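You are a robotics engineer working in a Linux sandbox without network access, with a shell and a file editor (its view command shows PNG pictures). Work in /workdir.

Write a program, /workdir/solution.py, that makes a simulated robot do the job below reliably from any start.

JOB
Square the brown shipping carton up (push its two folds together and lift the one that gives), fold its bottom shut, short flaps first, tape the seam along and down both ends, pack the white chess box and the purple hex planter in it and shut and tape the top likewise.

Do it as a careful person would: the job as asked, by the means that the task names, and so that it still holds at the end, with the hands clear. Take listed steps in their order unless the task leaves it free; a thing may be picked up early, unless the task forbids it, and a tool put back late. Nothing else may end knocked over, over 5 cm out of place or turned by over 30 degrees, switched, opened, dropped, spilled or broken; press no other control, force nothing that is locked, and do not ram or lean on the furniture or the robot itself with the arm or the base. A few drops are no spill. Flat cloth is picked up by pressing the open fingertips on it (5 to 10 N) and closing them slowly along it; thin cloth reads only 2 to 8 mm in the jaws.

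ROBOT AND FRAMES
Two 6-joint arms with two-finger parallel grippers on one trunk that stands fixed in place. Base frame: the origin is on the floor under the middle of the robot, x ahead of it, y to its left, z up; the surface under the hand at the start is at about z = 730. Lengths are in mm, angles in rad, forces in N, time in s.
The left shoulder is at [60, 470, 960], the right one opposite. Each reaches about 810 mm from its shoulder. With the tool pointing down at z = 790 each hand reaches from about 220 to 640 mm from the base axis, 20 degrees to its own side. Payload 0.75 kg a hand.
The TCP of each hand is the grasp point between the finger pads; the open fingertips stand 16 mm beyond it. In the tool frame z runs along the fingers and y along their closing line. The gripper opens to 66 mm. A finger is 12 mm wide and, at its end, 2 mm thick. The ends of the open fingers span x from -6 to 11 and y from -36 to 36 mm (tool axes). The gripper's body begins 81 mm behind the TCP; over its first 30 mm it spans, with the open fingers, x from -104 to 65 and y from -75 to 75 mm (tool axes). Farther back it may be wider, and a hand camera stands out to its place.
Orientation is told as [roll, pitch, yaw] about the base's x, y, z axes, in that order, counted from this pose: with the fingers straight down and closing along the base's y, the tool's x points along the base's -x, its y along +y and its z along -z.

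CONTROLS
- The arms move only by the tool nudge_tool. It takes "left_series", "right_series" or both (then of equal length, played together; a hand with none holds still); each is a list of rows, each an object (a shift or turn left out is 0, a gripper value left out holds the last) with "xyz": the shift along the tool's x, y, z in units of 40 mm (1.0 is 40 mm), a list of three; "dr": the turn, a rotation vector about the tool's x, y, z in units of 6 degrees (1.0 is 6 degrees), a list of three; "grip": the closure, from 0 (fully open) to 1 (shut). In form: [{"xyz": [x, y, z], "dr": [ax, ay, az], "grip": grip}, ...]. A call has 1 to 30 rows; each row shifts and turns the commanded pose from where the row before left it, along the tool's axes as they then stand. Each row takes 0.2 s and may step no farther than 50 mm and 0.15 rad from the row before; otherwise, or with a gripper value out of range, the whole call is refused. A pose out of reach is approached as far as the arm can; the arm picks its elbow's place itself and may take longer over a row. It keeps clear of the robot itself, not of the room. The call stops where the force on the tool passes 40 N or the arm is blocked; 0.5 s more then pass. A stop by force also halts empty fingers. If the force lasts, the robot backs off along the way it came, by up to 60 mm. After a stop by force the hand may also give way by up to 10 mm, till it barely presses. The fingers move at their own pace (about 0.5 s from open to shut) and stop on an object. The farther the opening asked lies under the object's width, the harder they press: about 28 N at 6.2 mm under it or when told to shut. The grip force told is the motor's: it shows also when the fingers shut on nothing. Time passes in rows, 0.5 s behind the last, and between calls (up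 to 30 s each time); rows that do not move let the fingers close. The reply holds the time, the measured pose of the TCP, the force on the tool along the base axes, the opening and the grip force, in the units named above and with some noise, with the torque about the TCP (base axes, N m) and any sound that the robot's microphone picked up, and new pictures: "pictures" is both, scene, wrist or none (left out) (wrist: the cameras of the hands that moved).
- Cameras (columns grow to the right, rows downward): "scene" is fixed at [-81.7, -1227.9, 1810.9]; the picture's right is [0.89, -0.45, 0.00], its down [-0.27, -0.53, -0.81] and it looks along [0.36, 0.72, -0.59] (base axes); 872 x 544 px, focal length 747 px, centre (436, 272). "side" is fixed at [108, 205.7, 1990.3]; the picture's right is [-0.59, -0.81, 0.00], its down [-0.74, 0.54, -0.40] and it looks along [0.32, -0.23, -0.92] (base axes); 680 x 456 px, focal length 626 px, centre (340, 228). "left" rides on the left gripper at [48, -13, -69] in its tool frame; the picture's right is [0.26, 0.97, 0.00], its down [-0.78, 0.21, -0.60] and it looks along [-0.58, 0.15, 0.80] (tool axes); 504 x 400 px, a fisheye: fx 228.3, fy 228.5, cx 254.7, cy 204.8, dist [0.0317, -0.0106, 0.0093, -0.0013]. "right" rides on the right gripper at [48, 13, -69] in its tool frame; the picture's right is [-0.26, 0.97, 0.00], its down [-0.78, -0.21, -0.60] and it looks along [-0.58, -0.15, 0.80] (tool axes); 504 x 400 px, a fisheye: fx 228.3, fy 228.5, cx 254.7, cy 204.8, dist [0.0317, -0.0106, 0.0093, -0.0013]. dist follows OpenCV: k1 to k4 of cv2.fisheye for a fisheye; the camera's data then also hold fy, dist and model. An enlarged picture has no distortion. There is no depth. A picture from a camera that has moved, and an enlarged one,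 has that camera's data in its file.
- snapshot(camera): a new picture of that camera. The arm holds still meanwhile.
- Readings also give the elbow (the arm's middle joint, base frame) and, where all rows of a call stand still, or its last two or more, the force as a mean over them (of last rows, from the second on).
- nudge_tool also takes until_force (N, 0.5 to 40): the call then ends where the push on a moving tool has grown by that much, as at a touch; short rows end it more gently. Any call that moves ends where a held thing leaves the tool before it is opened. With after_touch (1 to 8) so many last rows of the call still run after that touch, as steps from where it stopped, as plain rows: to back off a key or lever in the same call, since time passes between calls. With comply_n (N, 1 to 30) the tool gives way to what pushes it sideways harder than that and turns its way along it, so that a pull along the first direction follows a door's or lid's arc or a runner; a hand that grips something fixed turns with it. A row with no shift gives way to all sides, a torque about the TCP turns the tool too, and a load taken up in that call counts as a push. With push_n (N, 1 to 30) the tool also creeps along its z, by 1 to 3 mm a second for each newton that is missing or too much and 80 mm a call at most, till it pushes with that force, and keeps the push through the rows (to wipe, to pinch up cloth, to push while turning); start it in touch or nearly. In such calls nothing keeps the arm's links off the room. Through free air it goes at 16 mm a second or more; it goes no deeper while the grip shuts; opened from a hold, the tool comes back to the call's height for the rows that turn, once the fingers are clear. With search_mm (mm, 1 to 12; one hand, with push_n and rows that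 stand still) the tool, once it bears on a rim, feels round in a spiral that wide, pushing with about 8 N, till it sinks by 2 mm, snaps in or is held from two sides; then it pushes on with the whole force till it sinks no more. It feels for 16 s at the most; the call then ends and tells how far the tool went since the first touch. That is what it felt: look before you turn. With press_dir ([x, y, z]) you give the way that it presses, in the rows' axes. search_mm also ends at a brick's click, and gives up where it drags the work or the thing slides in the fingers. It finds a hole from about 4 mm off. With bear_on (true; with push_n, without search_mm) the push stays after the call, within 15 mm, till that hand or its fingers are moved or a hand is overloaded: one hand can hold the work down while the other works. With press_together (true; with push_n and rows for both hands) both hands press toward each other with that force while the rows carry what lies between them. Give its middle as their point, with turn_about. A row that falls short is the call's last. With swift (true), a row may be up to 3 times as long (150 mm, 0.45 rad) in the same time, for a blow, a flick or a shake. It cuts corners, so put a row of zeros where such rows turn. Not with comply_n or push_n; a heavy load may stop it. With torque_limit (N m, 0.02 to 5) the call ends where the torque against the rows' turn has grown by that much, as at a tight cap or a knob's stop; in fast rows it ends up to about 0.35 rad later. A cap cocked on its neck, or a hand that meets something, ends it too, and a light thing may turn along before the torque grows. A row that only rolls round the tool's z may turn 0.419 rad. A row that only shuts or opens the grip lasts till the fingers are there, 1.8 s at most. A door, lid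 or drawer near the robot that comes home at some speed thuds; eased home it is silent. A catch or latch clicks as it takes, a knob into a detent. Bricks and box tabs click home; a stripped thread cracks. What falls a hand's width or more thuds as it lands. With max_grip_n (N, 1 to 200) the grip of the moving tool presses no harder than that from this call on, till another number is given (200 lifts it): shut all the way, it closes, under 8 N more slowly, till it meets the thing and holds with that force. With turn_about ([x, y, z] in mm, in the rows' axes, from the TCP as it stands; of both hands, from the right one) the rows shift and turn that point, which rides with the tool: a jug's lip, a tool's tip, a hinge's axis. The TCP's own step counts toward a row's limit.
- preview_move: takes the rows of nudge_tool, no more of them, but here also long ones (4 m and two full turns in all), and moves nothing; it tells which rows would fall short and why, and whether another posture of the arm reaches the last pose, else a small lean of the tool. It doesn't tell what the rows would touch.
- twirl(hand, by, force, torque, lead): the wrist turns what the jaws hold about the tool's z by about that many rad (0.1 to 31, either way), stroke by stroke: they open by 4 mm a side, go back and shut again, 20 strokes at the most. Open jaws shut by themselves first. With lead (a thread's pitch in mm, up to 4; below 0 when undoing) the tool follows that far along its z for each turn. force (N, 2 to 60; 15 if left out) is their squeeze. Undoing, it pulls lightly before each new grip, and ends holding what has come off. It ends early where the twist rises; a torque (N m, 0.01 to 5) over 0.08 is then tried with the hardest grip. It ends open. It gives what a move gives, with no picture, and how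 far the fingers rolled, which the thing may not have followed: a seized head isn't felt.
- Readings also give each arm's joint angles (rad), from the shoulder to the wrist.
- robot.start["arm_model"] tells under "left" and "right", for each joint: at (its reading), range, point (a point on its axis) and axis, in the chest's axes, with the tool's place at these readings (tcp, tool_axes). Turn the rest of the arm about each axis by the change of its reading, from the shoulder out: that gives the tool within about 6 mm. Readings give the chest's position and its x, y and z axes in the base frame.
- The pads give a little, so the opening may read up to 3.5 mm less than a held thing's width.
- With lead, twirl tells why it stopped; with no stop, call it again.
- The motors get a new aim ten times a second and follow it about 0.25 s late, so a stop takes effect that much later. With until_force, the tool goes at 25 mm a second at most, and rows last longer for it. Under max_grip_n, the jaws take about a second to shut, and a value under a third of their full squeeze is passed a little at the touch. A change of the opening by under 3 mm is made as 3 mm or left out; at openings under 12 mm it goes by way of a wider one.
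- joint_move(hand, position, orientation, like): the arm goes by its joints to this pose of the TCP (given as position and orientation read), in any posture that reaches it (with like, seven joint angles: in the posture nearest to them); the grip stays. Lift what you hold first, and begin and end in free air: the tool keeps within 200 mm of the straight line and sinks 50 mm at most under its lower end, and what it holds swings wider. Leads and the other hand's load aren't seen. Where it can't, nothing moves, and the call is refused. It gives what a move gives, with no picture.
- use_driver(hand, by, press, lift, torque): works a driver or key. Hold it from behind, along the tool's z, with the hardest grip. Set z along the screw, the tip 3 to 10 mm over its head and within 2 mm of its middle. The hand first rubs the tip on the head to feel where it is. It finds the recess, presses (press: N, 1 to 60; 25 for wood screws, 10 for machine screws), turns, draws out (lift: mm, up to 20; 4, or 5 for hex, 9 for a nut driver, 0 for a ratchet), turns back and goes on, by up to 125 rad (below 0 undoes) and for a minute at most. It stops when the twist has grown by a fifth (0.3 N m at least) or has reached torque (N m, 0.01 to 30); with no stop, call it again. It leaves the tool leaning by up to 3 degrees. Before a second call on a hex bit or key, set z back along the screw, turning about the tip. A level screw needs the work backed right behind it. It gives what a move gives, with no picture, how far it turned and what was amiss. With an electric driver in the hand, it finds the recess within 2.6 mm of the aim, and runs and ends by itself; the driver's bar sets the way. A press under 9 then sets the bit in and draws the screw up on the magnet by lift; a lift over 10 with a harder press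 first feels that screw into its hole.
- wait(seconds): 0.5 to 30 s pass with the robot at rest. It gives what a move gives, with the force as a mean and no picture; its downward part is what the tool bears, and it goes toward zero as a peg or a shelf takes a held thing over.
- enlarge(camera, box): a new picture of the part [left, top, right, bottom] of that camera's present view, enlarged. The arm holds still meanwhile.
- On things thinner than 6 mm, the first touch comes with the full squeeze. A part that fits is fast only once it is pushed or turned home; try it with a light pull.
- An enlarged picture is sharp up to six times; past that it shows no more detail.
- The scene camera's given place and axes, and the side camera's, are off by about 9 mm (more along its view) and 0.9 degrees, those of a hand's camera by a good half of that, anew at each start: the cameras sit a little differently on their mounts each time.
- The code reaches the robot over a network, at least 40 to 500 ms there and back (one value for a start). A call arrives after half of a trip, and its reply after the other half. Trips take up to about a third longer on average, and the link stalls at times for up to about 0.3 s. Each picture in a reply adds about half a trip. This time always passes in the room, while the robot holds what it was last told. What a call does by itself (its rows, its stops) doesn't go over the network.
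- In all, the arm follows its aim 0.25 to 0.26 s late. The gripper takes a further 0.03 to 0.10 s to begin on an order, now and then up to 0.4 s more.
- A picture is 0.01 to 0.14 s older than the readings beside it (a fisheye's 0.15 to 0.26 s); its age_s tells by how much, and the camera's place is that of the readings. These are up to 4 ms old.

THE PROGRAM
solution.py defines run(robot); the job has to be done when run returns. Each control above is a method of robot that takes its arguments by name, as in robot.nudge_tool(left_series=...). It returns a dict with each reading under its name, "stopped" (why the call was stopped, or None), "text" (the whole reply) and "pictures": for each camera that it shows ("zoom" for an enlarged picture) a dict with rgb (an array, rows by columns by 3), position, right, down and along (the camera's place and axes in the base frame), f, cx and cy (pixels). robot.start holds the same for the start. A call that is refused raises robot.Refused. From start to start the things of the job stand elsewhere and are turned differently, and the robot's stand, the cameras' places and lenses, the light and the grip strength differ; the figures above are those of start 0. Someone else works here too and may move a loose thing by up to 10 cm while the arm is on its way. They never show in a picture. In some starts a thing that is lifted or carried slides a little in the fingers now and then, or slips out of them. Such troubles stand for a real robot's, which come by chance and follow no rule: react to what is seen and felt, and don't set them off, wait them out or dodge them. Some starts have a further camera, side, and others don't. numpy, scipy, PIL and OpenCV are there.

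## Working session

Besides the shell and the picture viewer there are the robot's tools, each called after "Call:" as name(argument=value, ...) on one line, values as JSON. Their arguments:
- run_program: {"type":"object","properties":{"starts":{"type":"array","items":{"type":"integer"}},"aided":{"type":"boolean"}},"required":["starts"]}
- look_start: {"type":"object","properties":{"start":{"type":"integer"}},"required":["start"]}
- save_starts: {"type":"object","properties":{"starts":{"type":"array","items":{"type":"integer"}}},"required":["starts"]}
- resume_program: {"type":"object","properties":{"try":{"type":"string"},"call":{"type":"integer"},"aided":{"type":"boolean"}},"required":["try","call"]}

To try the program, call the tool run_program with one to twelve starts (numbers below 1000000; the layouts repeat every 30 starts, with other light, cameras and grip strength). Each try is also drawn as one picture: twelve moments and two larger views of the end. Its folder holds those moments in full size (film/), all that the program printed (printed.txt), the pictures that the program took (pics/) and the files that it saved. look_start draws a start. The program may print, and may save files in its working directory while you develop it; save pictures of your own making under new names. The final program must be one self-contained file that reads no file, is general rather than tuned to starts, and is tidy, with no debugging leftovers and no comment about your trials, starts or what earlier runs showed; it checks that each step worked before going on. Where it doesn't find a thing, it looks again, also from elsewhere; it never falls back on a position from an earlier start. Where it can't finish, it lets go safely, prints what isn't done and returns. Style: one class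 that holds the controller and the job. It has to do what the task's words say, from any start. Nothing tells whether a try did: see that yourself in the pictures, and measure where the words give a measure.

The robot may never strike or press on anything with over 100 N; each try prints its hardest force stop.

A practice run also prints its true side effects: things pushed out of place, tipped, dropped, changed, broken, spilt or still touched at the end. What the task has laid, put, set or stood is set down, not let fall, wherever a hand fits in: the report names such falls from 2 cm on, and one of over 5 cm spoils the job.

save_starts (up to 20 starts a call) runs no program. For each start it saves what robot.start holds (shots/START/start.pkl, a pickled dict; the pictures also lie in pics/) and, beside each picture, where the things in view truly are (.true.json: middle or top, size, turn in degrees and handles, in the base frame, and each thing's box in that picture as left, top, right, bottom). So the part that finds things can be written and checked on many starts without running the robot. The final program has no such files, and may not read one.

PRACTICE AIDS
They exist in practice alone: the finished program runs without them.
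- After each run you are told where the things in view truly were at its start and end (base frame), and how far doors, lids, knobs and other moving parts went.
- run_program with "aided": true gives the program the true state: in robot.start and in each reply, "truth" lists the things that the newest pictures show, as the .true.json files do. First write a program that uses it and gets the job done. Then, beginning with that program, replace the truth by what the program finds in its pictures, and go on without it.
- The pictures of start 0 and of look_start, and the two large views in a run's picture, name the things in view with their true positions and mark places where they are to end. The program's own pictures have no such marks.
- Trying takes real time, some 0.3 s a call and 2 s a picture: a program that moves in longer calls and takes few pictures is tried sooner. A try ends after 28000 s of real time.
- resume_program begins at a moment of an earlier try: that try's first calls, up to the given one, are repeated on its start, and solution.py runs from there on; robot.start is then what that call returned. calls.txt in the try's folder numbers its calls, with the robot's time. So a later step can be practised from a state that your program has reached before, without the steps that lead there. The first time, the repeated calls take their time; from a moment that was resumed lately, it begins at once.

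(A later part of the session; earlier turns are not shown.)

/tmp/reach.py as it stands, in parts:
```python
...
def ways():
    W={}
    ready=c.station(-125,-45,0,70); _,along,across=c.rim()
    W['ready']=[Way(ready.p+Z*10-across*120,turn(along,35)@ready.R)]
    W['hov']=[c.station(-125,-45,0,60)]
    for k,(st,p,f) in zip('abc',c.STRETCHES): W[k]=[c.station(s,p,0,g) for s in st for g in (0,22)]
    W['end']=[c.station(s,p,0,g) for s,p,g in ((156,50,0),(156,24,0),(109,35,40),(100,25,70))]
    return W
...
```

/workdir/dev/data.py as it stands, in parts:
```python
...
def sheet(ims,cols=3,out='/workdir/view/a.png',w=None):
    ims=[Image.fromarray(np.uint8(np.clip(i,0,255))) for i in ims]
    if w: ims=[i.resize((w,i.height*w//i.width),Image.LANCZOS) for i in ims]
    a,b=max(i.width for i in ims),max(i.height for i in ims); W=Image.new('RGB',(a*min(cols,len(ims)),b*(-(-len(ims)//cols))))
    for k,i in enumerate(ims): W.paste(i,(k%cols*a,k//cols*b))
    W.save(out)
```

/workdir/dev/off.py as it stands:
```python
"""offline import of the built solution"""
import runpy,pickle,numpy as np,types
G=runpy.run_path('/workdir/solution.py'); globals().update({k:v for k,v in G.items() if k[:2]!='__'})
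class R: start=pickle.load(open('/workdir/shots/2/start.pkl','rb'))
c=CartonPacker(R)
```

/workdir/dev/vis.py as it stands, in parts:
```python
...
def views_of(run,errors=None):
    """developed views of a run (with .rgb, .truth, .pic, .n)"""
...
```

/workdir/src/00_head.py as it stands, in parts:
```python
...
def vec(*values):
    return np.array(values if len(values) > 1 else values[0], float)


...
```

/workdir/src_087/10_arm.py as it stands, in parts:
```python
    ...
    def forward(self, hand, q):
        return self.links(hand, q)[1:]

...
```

```bash
cd /workdir && tools/build && sed -i 's/for k,(st,p,f) in zip/for k,(st,lim,p,f) in zip/' /tmp/reach.py && cp /tmp/reach.py dev/reach.py && python3 /tmp/r2.py
```

```text
1740 solution.py
az -37  x= 320 335 350 365 380 395
-80  0.08c/ 0.42   0.16c/ 0.41  -0.90h/ 0.40  -0.90a/ 0.39  -0.90a/ 0.39  -0.90a/ 0.38
-100  0.24c/ 0.46   0.22a/ 0.45  -0.01h/ 0.44  -0.90a/ 0.44  -0.90a/ 0.43  -0.90a/ 0.43
-120  0.28a/ 0.50   0.22a/ 0.50  -0.02h/ 0.49  -0.90a/ 0.49  -0.90a/ 0.48  -0.90a/ 0.47
-140  0.28a/ 0.48   0.22a/ 0.47  -0.90h/ 0.45  -0.90a/ 0.44  -0.90a/ 0.42  -0.90a/ 0.40
-160  0.28a/ 0.41   0.21a/ 0.40  -0.90h/ 0.38  -0.90a/ 0.36  -0.90a/ 0.30  -0.90a/ 0.23
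-180  0.27a/ 0.26   0.20a/ 0.21  -0.90h/ 0.15  -0.90a/ 0.07  -0.90a/-0.90  -0.90a/-0.90
az -42  x= 320 335 350 365 380 395
-80 -0.90c/ 0.34  -0.90c/ 0.33  -0.90c/ 0.32  -0.90c/ 0.32  -0.90c/ 0.31  -0.90c/ 0.31
-100 -0.90c/ 0.38  -0.90c/ 0.37  -0.90c/ 0.37   0.03c/ 0.36   0.06h/ 0.36  -0.90h/ 0.36
-120  0.19c/ 0.42   0.21c/ 0.42   0.22c/ 0.41   0.23a/ 0.41   0.04h/ 0.41  -0.90h/ 0.42
-140  0.28c/ 0.47   0.29c/ 0.47   0.28a/ 0.47   0.22a/ 0.46  -0.01h/ 0.43  -0.90a/ 0.40
-160  0.36c/ 0.44   0.33a/ 0.43   0.27a/ 0.41   0.21a/ 0.40  -0.90h/ 0.38  -0.90a/ 0.33
-180  0.37a/ 0.37   0.32a/ 0.33   0.26a/ 0.28   0.19h/ 0.22  -0.90h/ 0.14  -0.90a/ 0.03
az -47  x= 320 335 350 365 380 395
-80 -0.90c/ 0.26  -0.90c/ 0.26  -0.90c/ 0.25  -0.90c/ 0.25  -0.90c/ 0.25  -0.90c/ 0.26
-100 -0.90c/ 0.31  -0.90c/ 0.30  -0.90c/ 0.30  -0.90c/ 0.30  -0.90c/ 0.30  -0.90c/ 0.30
-120 -0.90c/ 0.35  -0.90c/ 0.35  -0.90c/ 0.35  -0.90c/ 0.35  -0.90c/ 0.35  -0.90c/ 0.36
-140  0.06c/ 0.40   0.12c/ 0.40   0.16c/ 0.40   0.18c/ 0.40   0.19c/ 0.37   0.20c/ 0.34
-160  0.24c/ 0.45   0.25c/ 0.42   0.26c/ 0.39   0.27c/ 0.36   0.28a/ 0.33   0.22a/ 0.29
-180  0.32c/ 0.40   0.33c/ 0.38   0.34c/ 0.35   0.32a/ 0.31   0.26a/ 0.24   0.20a/ 0.16
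-45 70 [[' far ', ' far ', ' far '], ['0.05E', '-0.00r', ' far ']]
-45 45 [['0.05E', '0.09r', '0.06r'], ['0.16E', '0.28E', '0.16r']]
-30 60 [['0.12E', '0.27r', '0.33r'], ['0.22E', '0.38E', '0.38r']]
-20 60 [['0.25E', '0.46E', '0.55r'], ['0.32E', '0.50E', '0.59r']]
```

```bash
cd /workdir && python3 - <<'E'
import glob,re
for d in sorted(glob.glob('runs/088_start*'),key=lambda d:int(d.split('start')[-1])):
    out=[];last=None
    for l in open(d+'/log.txt'):
        m=re.search(r'carton \S+ at\[([^\]]*)\] az(-?\d+)',l)
        if m:
            p=[int(a) for a in re.findall(r'-?\d+',m[1])]; last=f"({p[0]},{p[1]},{(int(m[2])+90)%180-90})"
        if m:=re.search(r'\] folded (\d)',l): out+= [last,'f'+m[1]]
        if 'dragged' in l: out+=[last,'drag']
        if '==== folded' in l: out+=[last,'|']
        if '==== gun' in l: out+=[last,'G']
        if '==== step4' in l: out+=[last,'\n     ']
    print(d.split('start')[-1],' '.join(out))
E
cat dev/sim.py
```

```text
"""kinematic stand-in with ideal vision, to check plans offline: exec after dev/vis.py"""
class Fake:
    class Refused(Exception): pass
    def __init__(s):
        s.start=dict(R.start); s.t=0; s.P={h:c.forward(h,np.delete(vec(s.start[h+'_joint angles']),2)) for h in HANDS}; s.w={h:66 for h in HANDS}; s.stop={h:0 for h in HANDS}
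    def reply(s):
        r={'clock':s.t,'stopped':None,'text':'','pictures':{}}
        for h,(p,R) in s.P.items(): r.update({h+'_width':max(s.w[h],s.stop[h]),h+'_joint angles':np.insert(c.joints(h,p,R),2,0)})
        return r
    def nudge_tool(s,left_series=None,right_series=None,**k):
        for h,L in (('left',left_series),('right',right_series)):
            for row in L or []:
                p,R=s.P[h]; s.P[h]=(p+R@vec(row['xyz'])*40,R@spin(np.radians(vec(row['dr'])*6)))
                if 'grip' in row: s.w[h]=66*(1-row['grip'])
        s.t+=.9+.2*len(left_series or right_series); return s.reply()
    def wait(s,**k): s.t+=1; return s.reply()
    joint_move=wait
class Sim(CartonPacker):
    FRICTION=np.zeros(6); UNBORNE=np.zeros(6)
    def look(s,hand): s.robot.t+=1.5
    def locate(s,name,views,near=None): return True
    def holds(s,hand,name): return True
    def fit_carton(s,views,guess,*a,**k): return SimpleNamespace(share=1,count=200,carton=s.rested(guess),doubt=np.zeros(13))
    def spot(s,*a): return []
def sim(start):
    s=Sim(Fake()); t=TRUTH[start]; K=truecarton(t); s.note_carton(s.flat(*K.p[:2],heading(K.R[:,0])))
    s.things["back of the table"]=[Part(block(300, 540, h), vec(x, -215, TABLE + h/2), np.eye(3), None) for x,h in ((785,90),(840,280))]
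    for nm,full in (('chess box','white chess box'),('planter','purple hex planter')): s.note(nm,vec(*t[full]['centre'][:2],TABLE),turn(Z,t[full]['yaw']+30*(nm=='planter')))
    s.park('left'); s.park('right'); return sTraceback (most recent call last):
  File "<stdin>", line 13, in <module>
TypeError: sequence item 0: expected str instance, NoneType found
```

```bash
cd /workdir && grep -m5 'carton' runs/088_start9/log.txt; python3 - <<'E'
import glob,re
for d in sorted(glob.glob('runs/088_start*'),key=lambda d:int(d.split('start')[-1])):
    out=[];last='?'
    for l in open(d+'/log.txt'):
        m=re.search(r'carton \S+ at\(?\[?([^a]*) az(-?\d+)',l)
        if m:
            p=[int(a) for a in re.findall(r'-?\d+',m[1])]; last=f"({p[0]},{p[1]},{(int(m[2])+90)%180-90})"
        if m:=re.search(r'\] folded (\d)',l): out+= [last,'f'+m[1]]
        if 'dragged' in l: out+=[last,'drag']
        if '==== folded' in l: out+=[last,'|']
        if '==== gun' in l: out+=[last,'G']
        if '==== step4' in l: out+=[last,'\n     ']
    print(d.split('start')[-1],' '.join(out))
E
```

```text
  carton 0.99/160 at(519,-238,736) az-81 w2 (0,0,0,0)(0,0,0,0) err(0,-1,0) -0.0 true w2 B[0 -0 0 0] T[0 -0 0 0]
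  carton 0.98/141 at(427,-132,736) az-82 w2 (0,0,0,0)(0,0,0,0) err(-2,0,0) 0.1 true w2 B[0 -0 0 0] T[0 -0 0 0]
  carton 0.99/143 at(421,-157,736) az-89 w2 (0,0,0,0)(0,0,0,0) err(-1,0,0) 0.0 true w2 B[0 -0 0 0] T[0 -0 0 0]
  carton 0.88/319 at(416,-70,803) az-92 w90 (0,0,0,0)(0,0,0,0) err(-1,0,-1) 0.1 true w90 B[0 -0 0 0] T[0 -0 0 0]
  carton 0.74/369 at(350,-122,851) az-40 w88 (0,0,0,0)(0,0,0,0) err(-2,0,0) 1.5 true w88 B[0 -0 0 -0] T[0 -0 1 0]
0 (350,-121,-41) f0 (355,-124,-41) f1 (358,-123,-42) f2 (371,-101,-41) f3 (360,-113,-41) | (359,-114,-41) G (359,-114,-41) 
      (376,0,51) drag (351,-125,-41) f0 (358,-124,-42) f1 (357,-121,-42) f3 (372,-102,-40) f2 (360,-118,-37) | (358,-118,-37) G
4 (348,-122,-42) f0 (358,-130,-42) f1 (356,-126,-43) f2 (372,-100,-42) f3 (361,-118,-41) | (358,-119,-41) G (359,-118,-41) 
      (378,1,53) drag (356,-121,-41) f0 (363,-122,-41) f1 (369,-124,-42) f3 (383,-104,-41) f2 (369,-120,-42) | (368,-119,-42) G
6 (349,-123,-41) f0 (355,-127,-41) f1 (354,-125,-42) f2 (365,-102,-41) f3 (355,-117,-40) | (355,-118,-40) G (355,-118,-40) 
      (378,-4,51) drag (346,-129,-41) f0 (351,-133,-40) f1 (350,-128,-41) f3 (364,-111,-42) f2 (355,-128,-42) | (354,-128,-42) G
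7 (349,-123,-42) f0 (357,-123,-39) f1 (354,-117,-41) f2 (366,-90,-38) f3 (354,-103,-39) | (352,-103,-39) G (353,-103,-40) 
      (374,2,52) drag (350,-130,-40) f0 (356,-124,-39) f0 (360,-126,-38) f1 (361,-121,-38) f3 (376,-104,-37) f2 (365,-121,-38) | (364,-121,-38) G
8 (348,-123,-42) f0 (356,-123,-40) f1 (355,-121,-42) f2 (365,-98,-40) f3 (355,-109,-40) | (352,-112,-40) G (354,-110,-40) 
      (381,-6,48) drag (349,-127,-41) f1 (335,-106,-40) f1 (338,-105,-40) f0 (338,-101,-41) f2 (352,-83,-41) drag (351,-124,-42) f3 (340,-146,-42) | (339,-146,-42) G
9 (350,-122,-40) f0 (362,-125,-39) f1 (359,-119,-41) f2 (370,-96,-38) f3 (358,-111,-38) | (356,-114,-37) G (364,-115,-38) | (360,-116,-38) G (369,-118,-37) | (362,-123,-37) G (373,-124,-38) | (367,-127,-38) G
10 (351,-123,-41) f0 (359,-127,-41) f1 (358,-123,-42) f2 (368,-100,-39) f3 (356,-115,-40) | (355,-117,-40) G
11 (353,-123,-42) f0 (362,-126,-41) f1 (359,-124,-42) f2 (374,-96,-42) f3 (362,-108,-42) | (364,-107,-42) G (363,-106,-43) 
      (372,6,52) drag (351,-126,-41) f0 (358,-124,-41) f1 (358,-123,-41) f3 (373,-107,-42) f2 (362,-122,-42) | (360,-122,-42) G
12 (351,-125,-41) f0 (364,-129,-40) f1 (358,-122,-41) f2 (369,-99,-40) f3 (358,-112,-40) | (357,-111,-40) G (359,-109,-41) 
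      (375,-1,52) drag (350,-133,-41) f0 (359,-129,-41) f1 (359,-123,-42) f3 (372,-109,-43) f2 (362,-125,-43) | (359,-125,-43) G
13 (351,-123,-42) f0 (355,-119,-40) f1 (350,-113,-40) f2 (362,-89,-37) f3 (350,-105,-38) | (349,-106,-39) G (351,-104,-39) 
      (376,1,50) drag (350,-127,-41) f0 (358,-125,-42) f1 (359,-120,-44) f3 (376,-104,-43) f2 (364,-118,-43) | (362,-118,-43) G (365,-118,-42) G
14 (350,-121,-42) f0 (359,-125,-41) f1 (359,-122,-42) f2 (377,-95,-41) f3 (366,-113,-40) | (366,-113,-40) G (384,-131,-37) | (383,-133,-37) G (384,-132,-37) f2 (388,-127,-38) | (389,-128,-37) G (389,-129,-38) | (388,-132,-37) G
22 (350,-123,-41) f0 (363,-128,-40) f1 (356,-122,-41) f2 (367,-100,-40) f3 (355,-113,-41) | (354,-114,-41) G (355,-113,-40) 
      (366,-1,49) drag (344,-121,-43) f0 (352,-120,-43) f1 (354,-118,-43) f3 (368,-101,-42) f2 (359,-116,-42) | (357,-117,-42) G
```

```bash
cd /workdir && grep -n -A40 'SLIP' runs/088_start10/log.txt | cut -c1-170 | head -50; ls runs/088_start10/pics | tail -42 | tr '\n' ' '; cat tools/mont.py; cat dev/data.py
```

```text
100:SLIP tape gun [ 563.15 -211.36 1141.99] 616.8
101-  locate tape  False
102-  locate tape  False
103-  locate tape  False
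104-  locate tape  False
105-  locate tape  True at(437,-517) err(-64,-261) -3
106-  locate tape  False
107-  locate tape  False
108-  locate tape  False
109-  locate tape  False
110-  locate tape  False
111-  locate tape  False
112-  locate tape  False
113-  locate tape  False
114-  File "solution.py", line 1348, in take_gun
115-    grip, lifted = self.take("tape gun", "right", grips, lambda place: [(0, [Way(place.p + Z * 110, place.R)])])
116-                   ~~~~~~~~~^^^^^^^^^^^^^^^^^^^^^^^^^^^^^^^^^^^^^^^^^^^^^^^^^^^^^^^^^^^^^^^^^^^^^^^^^^^^^^^^^^^^
117-  File "solution.py", line 938, in take
118-    self.find(name, hand)
119-    ~~~~~~~~~^^^^^^^^^^^^
120-  File "solution.py", line 788, in find
121-    raise Unfinished(f"the {name} isn't to be seen")
122-RuntimeError: the tape gun isn't to be seen
123-   carton 0.68/48 at(358,-119,852) az-40 w89 (90,90,88,88)(0,0,0,0) err(3,-3,0) 0.2 true w87 B[93 97 89 91] T[0 -0 2 -1]
124-[505 t=813.5] end (real 759)
477_right.json 477_right.png 480_right.json 480_right.png 483_right.json 483_right.png 487_right.json 487_right.png 490_right.json 490_right.png 493_right.json 493_right.png 496_right.json 496_right.png 500_right.json 500_right.png 504_left.json 504_left.png 507_left.json 507_left.png 510_left.json 510_left.png 513_left.json 513_left.png 517_left.json 517_left.png 520_left.json 520_left.png 524_right.json 524_right.png 527_right.json 527_right.png 530_right.json 530_right.png 533_right.json 533_right.png 537_right.json 537_right.png 541_right.json 541_right.png 544_right.json 544_right.png #!/usr/bin/env python3
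"""mont.py RUN [pattern ...] [-c cols] [-w cellwidth]: montage of a run's pictures -> view/a.png"""
import sys, glob, os, re
from PIL import Image, ImageDraw
a=sys.argv[1:]; cols=3; w=480; out='view/a.png'; pats=[]; lo=-1; hi=1e9
while a:
    x=a.pop(0)
    if x=='-c': cols=int(a.pop(0))
    elif x=='-w': w=int(a.pop(0))
    elif x=='-o': out=a.pop(0)
    elif x=='-r': lo=int(a.pop(0)); hi=int(a.pop(0))
    else: pats.append(x)
run=pats.pop(0)
d=sorted(glob.glob('/workdir/runs/*'))[-1] if run=='L' else sorted(glob.glob(f'/workdir/runs/{run}*'))[0]
fs=[]
for p in pats or ['']:
    fs+=sorted(glob.glob(f'{d}/{p}') if '/' in p else glob.glob(f'{d}/pics/*{p}*.png'))
def num(f):
    m=re.match(r'\d+',os.path.basename(f)); return int(m.group()) if m else 0
fs=[f for f in fs if lo<=num(f)<=hi]
ims=[Image.open(f).convert('RGB') for f in fs]
ims=[i.resize((w,int(i.height*w/i.width)),Image.LANCZOS) for i in ims]
h=max(i.height for i in ims); rows=(len(ims)+cols-1)//cols
W=Image.new('RGB',(w*min(cols,len(ims)),h*rows))
for j,(f,i) in enumerate(zip(fs,ims)):
    ImageDraw.Draw(i).text((3,2),os.path.basename(f)[:-4],fill=(255,255,0))
    W.paste(i,((j%cols)*w,(j//cols)*h))
W.save('/workdir/'+out); print(d,len(fs),W.size)
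import json,glob,pickle,numpy as np
from PIL import Image
import lib as L
def load(run):
    d=sorted(glob.glob(f'/workdir/runs/{run}*'))[0]; S=[json.loads(l) for l in open(d+'/shots.txt')]; out=[]
    for h in ('left','right'):
        fs=sorted(glob.glob(f'{d}/pics/*_{h}.png'),key=lambda f:int(f.split('/')[-1].split('_')[0])); ss=[s for s in S if h in s['cams']]
        for f,s in zip(fs[::-1],ss[::-1]):
            p=json.load(open(f[:-4]+'.json')); p['rgb']=np.array(Image.open(f).convert('RGB')); P=s['pose'][h]
            out.append(dict(hand=h,pic=p,pose=(L.A(P[0]),L.from_rpy(P[1])),width=P[2],truth={L.short(t['name']):t for t in s['truth'] or []},n=s['n'],file=f,shot=s))
    return sorted(out,key=lambda x:x['n'])
def sheet(ims,cols=3,out='/workdir/view/a.png',w=None):
    ims=[Image.fromarray(np.uint8(np.clip(i,0,255))) for i in ims]
    if w: ims=[i.resize((w,i.height*w//i.width),Image.LANCZOS) for i in ims]
    a,b=max(i.width for i in ims),max(i.height for i in ims); W=Image.new('RGB',(a*min(cols,len(ims)),b*(-(-len(ims)//cols))))
    for k,i in enumerate(ims): W.paste(i,(k%cols*a,k//cols*b))
    W.save(out)
```

```bash
cd /workdir && cat > /tmp/g1.py <<'E'
exec(open('/workdir/dev/vis.py').read())
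V=views_of('088_start10')
V=[v for v in V if v.shot['clock']>600]
for i,v in enumerate(V):
    t=v.truth.get('blue tape gun')
    if t: print(i,v.n,round(v.shot['clock']),v.hand,[round(a) for a in t['centre']],t['yaw'],t.get('tilt'),[round(a) for a in t['handles'][0]],t['size'])
sel=[v for v in V if v.truth.get('blue tape gun')]
sheet([v.rgb for v in sel[:12]],4,w=400)
E
python3 /tmp/g1.py
```

```text
0 403 621 right [528, -289, 757] 83.0 176 [499, -379, 751] [307.0, 125.0, 58.0]
1 406 624 right [525, -289, 757] 83.0 174 [497, -379, 751] [307.0, 125.0, 58.0]
2 409 630 right [526, -290, 757] 82.0 176 [496, -380, 751] [307.0, 125.0, 58.0]
3 413 643 left [519, -290, 758] 81.0 174 [486, -379, 751] [307.0, 125.0, 58.0]
4 416 647 left [517, -290, 758] 80.0 174 [484, -379, 751] [307.0, 125.0, 58.0]
5 419 653 left [517, -291, 757] 80.0 176 [483, -380, 751] [307.0, 125.0, 58.0]
6 422 661 left [513, -291, 757] 79.0 176 [478, -379, 751] [307.0, 125.0, 58.0]
7 425 666 left [512, -292, 757] 78.0 176 [477, -380, 751] [307.0, 125.0, 58.0]
8 428 671 left [509, -291, 757] 78.0 174 [472, -379, 751] [307.0, 125.0, 58.0]
9 432 678 right [508, -292, 757] 77.0 176 [470, -379, 751] [307.0, 125.0, 58.0]
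10 435 683 right [506, -292, 757] 77.0 176 [468, -379, 751] [307.0, 125.0, 58.0]
11 438 686 right [503, -292, 757] 76.0 175 [464, -378, 751] [307.0, 125.0, 58.0]
12 441 694 right [502, -293, 757] 75.0 176 [462, -379, 751] [307.0, 125.0, 58.0]
13 445 701 right [500, -293, 757] 75.0 176 [458, -379, 751] [307.0, 125.0, 58.0]
14 448 709 right [495, -292, 758] 74.0 174 [453, -377, 751] [307.0, 125.0, 58.0]
15 451 712 right [496, -293, 757] 74.0 176 [453, -378, 751] [307.0, 125.0, 58.0]
16 454 717 right [493, -293, 757] 73.0 176 [449, -377, 751] [307.0, 125.0, 58.0]
17 457 722 right [490, -293, 757] 73.0 175 [446, -376, 751] [307.0, 125.0, 58.0]
18 461 733 left [488, -293, 757] 72.0 176 [442, -376, 751] [307.0, 125.0, 58.0]
19 464 737 left [486, -293, 757] 71.0 176 [440, -376, 751] [307.0, 125.0, 58.0]
20 467 742 left [483, -293, 757] 71.0 175 [436, -375, 751] [307.0, 125.0, 58.0]
21 470 751 left [482, -293, 757] 70.0 176 [433, -375, 751] [307.0, 125.0, 58.0]
22 473 757 left [480, -293, 757] 69.0 176 [430, -374, 751] [307.0, 125.0, 58.0]
23 476 762 left [478, -293, 757] 69.0 176 [427, -373, 751] [307.0, 125.0, 58.0]
24 480 768 right [474, -292, 757] 68.0 175 [423, -372, 751] [307.0, 125.0, 58.0]
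25 483 773 right [472, -292, 758] 67.0 174 [420, -371, 751] [307.0, 125.0, 58.0]
26 486 776 right [473, -293, 757] 67.0 176 [420, -372, 751] [307.0, 125.0, 58.0]
27 489 784 right [470, -293, 757] 66.0 176 [416, -371, 751] [307.0, 125.0, 58.0]
28 493 792 right [466, -291, 758] 65.0 174 [411, -369, 751] [307.0, 125.0, 58.0]
29 496 795 right [464, -291, 758] 65.0 174 [409, -368, 751] [307.0, 125.0, 58.0]
30 499 803 right [462, -291, 757] 64.0 175 [406, -367, 751] [307.0, 125.0, 58.0]
```

View /workdir/view/a.png

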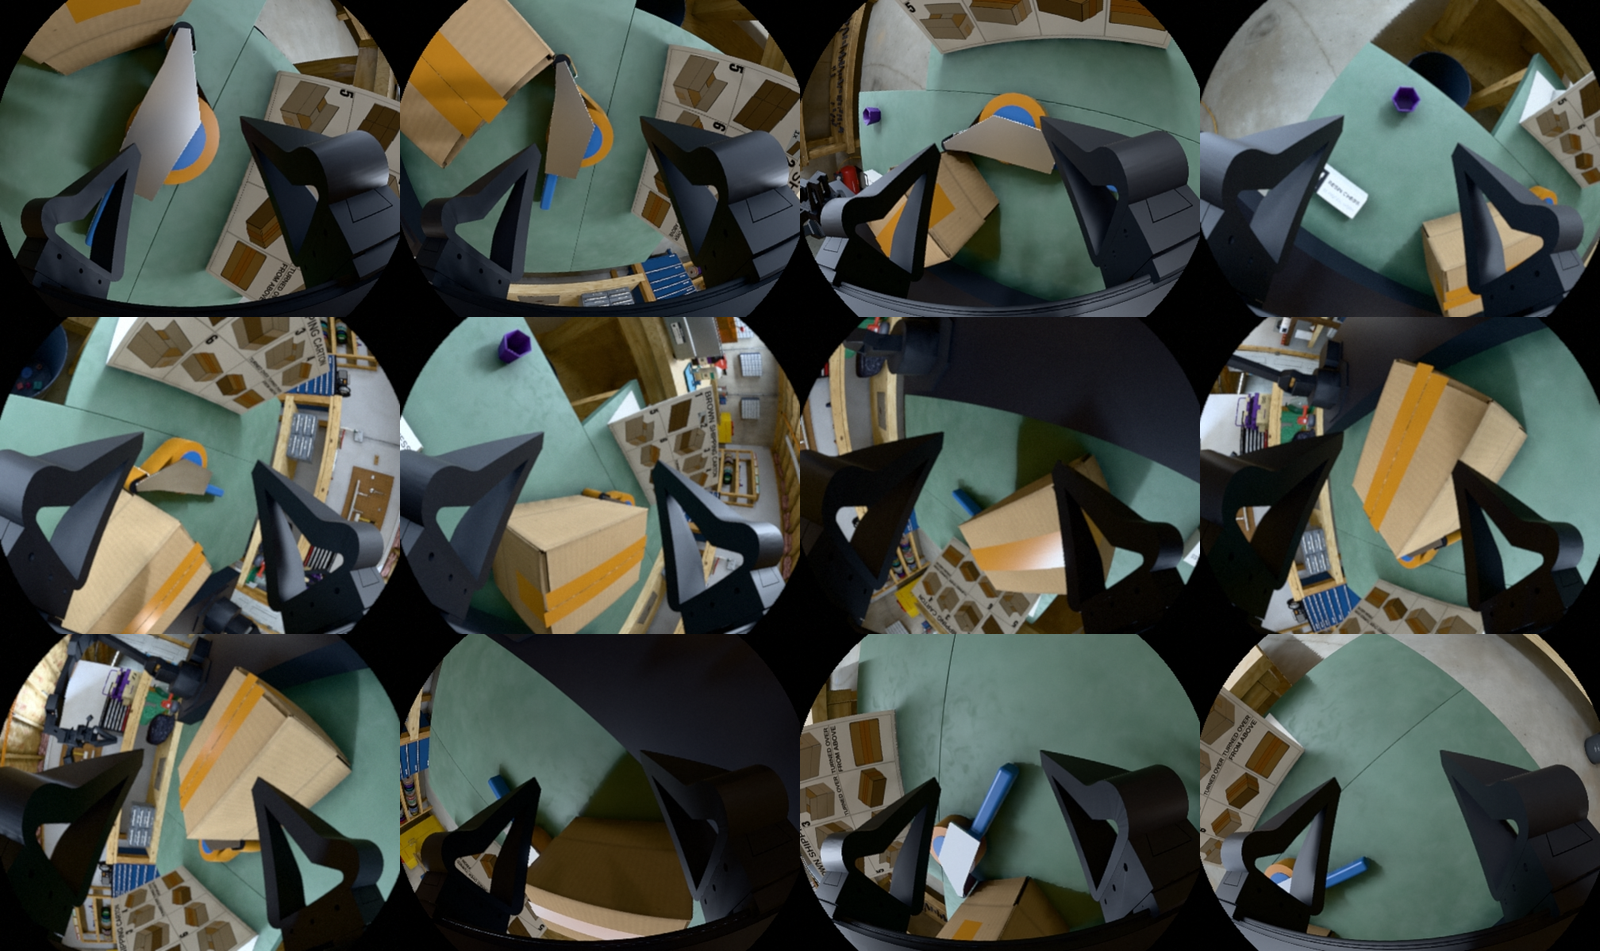

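```bash
cd /workdir && for s in 10 13 14 7 0 4; do echo "== $s"; grep -E '^  gun |SLIP|==== gun|==== step[48]|STOP' runs/088_start$s/log.txt | cut -c1-110; done
```

```text
== 10
    STOP t=195.5 stopped in row 6 (right hand): the force on the tool passed its limit at 40 N (the readings a
  gun 0.97/110 p(-79,-27,25) tilt54 err(3,4,1) rot(1,0,-1) lag(2,0,9)
[242 t=431.7] ==== gun (real 337)
  gun 0.76/87 p(-79,-27,25) tilt54 err(1,2,-3) rot(0,-1,0) lag(1,0,0)
  gun 0.72/82 p(-79,-27,25) tilt54 err(1,2,0) rot(1,0,-1) lag(1,-2,0)
  gun 0.71/83 p(-80,-26,25) tilt54 err(2,4,0) rot(1,0,-1) lag(0,3,5)
  gun 0.60/52 p(-79,-27,24) tilt54 err(1,5,-2) rot(0,-1,0) lag(-4,1,-2)
    STOP t=614.1 stopped in row 26 (right hand): the held thing left the tool; the commanded pose is now the m
SLIP tape gun [ 563.15 -211.36 1141.99] 616.8
== 13
  gun 0.73/72 p(-78,-27,26) tilt54 err(-2,1,-4) rot(-1,-1,0) lag(1,-1,9)
[233 t=457.9] ==== gun (real 355)
  gun 0.88/98 p(-77,-28,28) tilt56 err(1,1,1) rot(0,-1,1) lag(1,-1,1)
  gun 0.77/87 p(-78,-26,29) tilt56 err(0,4,-3) rot(-1,-1,-1) lag(2,-4,1)
  gun 0.85/97 p(-78,-27,28) tilt56 err(3,6,0) rot(1,0,-1) lag(1,2,8)
  gun 0.70/64 p(-77,-28,28) tilt56 err(1,5,-6) rot(-1,0,0) lag(-4,-1,-4)
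[369 t=676.3] ==== step4 (real 606)
  gun 0.71/74 p(-77,-27,27) tilt55 err(-2,-1,-4) rot(-1,0,0) lag(1,-1,9)
[575 t=1072.5] ==== gun (real 939)
  gun 0.78/83 p(-76,-29,26) tilt55 err(0,0,0) rot(0,-1,1) lag(2,-3,1)
  gun 0.74/80 p(-77,-28,27) tilt55 err(0,1,-2) rot(0,-1,1) lag(2,-4,-1)
  gun 0.82/90 p(-78,-28,27) tilt55 err(1,4,1) rot(1,0,0) lag(2,3,7)
  gun 0.63/57 p(-78,-28,27) tilt55 err(2,6,-6) rot(0,0,0) lag(-1,0,-3)
    STOP t=1252.0 stopped in row 22 (right hand): the held thing left the tool; the commanded pose is now the 
SLIP tape gun [ 524.07 -614.44  866.93] 1254.8
  gun 0.74/70 p(-83,-28,25) tilt52 err(-2,3,0) rot(1,1,0) lag(7,-3,3)
[719 t=1298.7] ==== gun (real 1230)
[738 t=1344.1] ==== step8 (real 1260)
== 14
    STOP t=364.2 stopped in row 14 (right hand): the held thing left the tool; the commanded pose is now the m
SLIP tape gun [ 724.72 -625.72  863.86] 366.5
  gun 0.83/85 p(-83,-27,24) tilt53 err(1,5,1) rot(-1,0,-1) lag(6,-6,22)
[233 t=389.1] ==== gun (real 323)
  gun 0.87/90 p(-83,-26,24) tilt53 err(-1,1,1) rot(1,0,-1) lag(0,-1,0)
  gun 0.78/81 p(-83,-26,24) tilt53 err(2,1,0) rot(0,0,-1) lag(1,-5,2)
  gun 0.81/86 p(-84,-26,24) tilt53 err(1,3,2) rot(1,0,-1) lag(0,2,7)
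  gun 0.67/49 p(-84,-26,24) tilt51 err(1,5,3) rot(0,0,-2) lag(-4,0,-4)
  gun 0.67/48 p(-83,-26,24) tilt52 err(0,2,1) rot(1,-1,-1) lag(-4,1,-4)
  gun 0.67/46 p(-83,-26,24) tilt51 err(0,3,2) rot(0,0,-2) lag(-4,0,-1)
  gun 0.67/48 p(-83,-26,24) tilt51 err(0,2,3) rot(0,0,-1) lag(-2,0,-6)
  gun 0.79/72 p(-84,-26,22) tilt51 err(2,6,-2) rot(-2,0,-2) lag(9,-4,25)
[452 t=670.9] ==== gun (real 641)
  gun 0.77/89 p(-81,-27,30) tilt56 err(2,6,2) rot(2,0,-2) lag(7,-1,19)
[526 t=794.5] ==== gun (real 738)
  gun 0.82/88 p(-81,-26,25) tilt53 err(2,5,1) rot(0,0,-1) lag(7,0,23)
[589 t=910.2] ==== gun (real 827)
== 7
  gun 0.81/97 p(-82,-29,27) tilt54 err(1,1,-3) rot(-2,0,1) lag(9,-1,22)
[236 t=496.0] ==== gun (real 357)
  gun 0.75/88 p(-81,-29,27) tilt52 err(-1,0,-2) rot(0,-1,1) lag(0,-2,2)
  gun 0.76/82 p(-82,-26,27) tilt52 err(1,3,-2) rot(0,0,-1) lag(-1,-3,2)
  gun 0.64/70 p(-82,-26,26) tilt54 err(0,2,-2) rot(-2,0,-1) lag(2,3,8)
  gun 0.50/43 p(-82,-26,25) tilt54 err(1,4,0) rot(1,-1,-1) lag(-4,-1,-2)
[376 t=739.5] ==== step4 (real 628)
  gun 0.86/104 p(-80,-26,37) tilt61 err(2,5,0) rot(0,0,-1) lag(5,1,9)
[605 t=1172.6] ==== gun (real 968)
== 0
    STOP t=183.4 stopped in row 1 (right hand): the arm was blocked; the commanded pose is now the measured on
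  gun 0.75/84 p(-78,-28,27) tilt54 err(2,2,1) rot(2,0,-1) lag(1,-2,10)
[263 t=418.2] ==== gun (real 362)
  gun 0.87/99 p(-77,-28,26) tilt55 err(0,3,0) rot(0,0,0) lag(2,-1,-1)
  gun 0.78/89 p(-77,-28,26) tilt55 err(0,3,-2) rot(0,-1,0) lag(1,-3,0)
  gun 0.83/95 p(-78,-28,27) tilt55 err(2,4,-1) rot(0,0,0) lag(2,1,7)
  gun 0.67/62 p(-78,-28,26) tilt55 err(1,6,-3) rot(0,0,0) lag(-3,2,-2)
[406 t=602.1] ==== step4 (real 577)
  gun 0.77/86 p(-79,-28,25) tilt53 err(1,0,-5) rot(-3,-1,0) lag(2,2,9)
[614 t=925.4] ==== gun (real 869)
  gun 0.83/93 p(-78,-28,25) tilt54 err(1,4,-1) rot(0,0,0) lag(1,-1,2)
  gun 0.76/86 p(-78,-28,25) tilt54 err(0,2,0) rot(0,0,0) lag(1,-3,-1)
  gun 0.80/90 p(-81,-26,25) tilt54 err(3,5,-1) rot(0,0,-1) lag(3,2,8)
  gun 0.65/60 p(-80,-28,26) tilt54 err(1,5,-4) rot(0,-1,0) lag(-3,-1,-2)
[748 t=1100.7] ==== step8 (real 1088)
== 4
  gun 0.77/72 p(-82,-26,26) tilt54 err(4,5,-4) rot(-2,0,-1) lag(5,-1,11)
[243 t=414.2] ==== gun (real 336)
  gun 0.82/83 p(-81,-28,25) tilt54 err(0,4,-3) rot(-1,0,0) lag(0,0,1)
  gun 0.79/79 p(-81,-28,25) tilt54 err(1,5,-3) rot(0,0,0) lag(2,-3,1)
  gun 0.80/77 p(-83,-26,25) tilt54 err(3,7,-1) rot(1,-1,-2) lag(4,3,9)
  gun 0.67/49 p(-82,-26,25) tilt54 err(2,6,0) rot(0,0,-1) lag(-1,1,-3)
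[384 t=595.5] ==== step4 (real 556)
  gun 0.75/70 p(-80,-26,26) tilt54 err(5,8,-3) rot(-2,0,-2) lag(3,-2,12)
[593 t=920.8] ==== gun (real 852)
  gun 0.85/88 p(-79,-29,25) tilt54 err(0,4,2) rot(1,0,0) lag(1,3,1)
  gun 0.70/74 p(-79,-28,25) tilt54 err(1,3,-3) rot(0,-1,0) lag(2,-1,-1)
  gun 0.83/77 p(-81,-26,25) tilt54 err(4,7,-1) rot(0,0,-1) lag(3,6,8)
  gun 0.68/59 p(-80,-30,25) tilt54 err(1,6,-1) rot(0,0,0) lag(-1,3,-2)
[731 t=1099.6] ==== step8 (real 1087)
```

```bash
cd /workdir && ls runs/088_start10; sed -n '396,401p' runs/088_start10/calls.txt | cut -c1-400; cat > /tmp/g2.py <<'E'
exec(open('/workdir/dev/vis.py').read())
import json
for st,t in (('10',614),('13',1252)):
    S=[json.loads(l) for l in open(f'runs/088_start{st}/shots.txt')]
    for s in S:
        if t-25<s['clock']<t+12:
            q=vec(s['q']['right']); p,R=c.forward('right',q); print(st,s['n'],round(s['clock'],1),p.round(),q,'gravity in tool',-R[2],s['pose']['right'][2])
E
python3 /tmp/g2.py
```

```text
calls.txt
film
film.png
log.txt
marks.pkl
pics
printed.txt
shots.txt
solution.py
396 602.3 s nudge_tool
397 606.3 s nudge_tool
398 614.1 s nudge_tool
399 615.9 s wait
400 616.8 s joint_move
401 619.4 s nudge_tool
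10 387 591.6 [ 154.   59. 1013.] [ 1.75  0.74  1.05 -1.21  1.67  0.62] gravity in tool [0.33 0.89 0.32] 22.3
10 390 594.5 [ 156.   57. 1003.] [ 1.75  0.73  1.09 -1.21  1.66  0.67] gravity in tool [0.34 0.88 0.32] 22.3
10 393 597.6 [156.  57. 987.] [ 1.75  0.75  1.12 -1.21  1.64  0.71] gravity in tool [0.35 0.88 0.32] 22.7
10 403 620.6 [ 520. -256.  883.] [0.27 0.46 1.62 0.58 0.87 0.74] gravity in tool [-0.24 -0.42  0.87] 65.9
10 406 624.1 [ 507. -183.  958.] [ 0.59  0.48  1.25 -0.05  1.2   1.74] gravity in tool [ 0.01 -0.22  0.98] 65.9
13 689 1229.8 [170.  55. 907.] [ 1.71  0.87  1.11 -1.12  1.58  0.84] gravity in tool [0.34 0.86 0.39] 22.6
13 699 1259.6 [ 468. -614.  894.] [-0.53  0.2   2.    0.68  0.7   0.73] gravity in tool [-0.27 -0.44  0.86] 66.0
```

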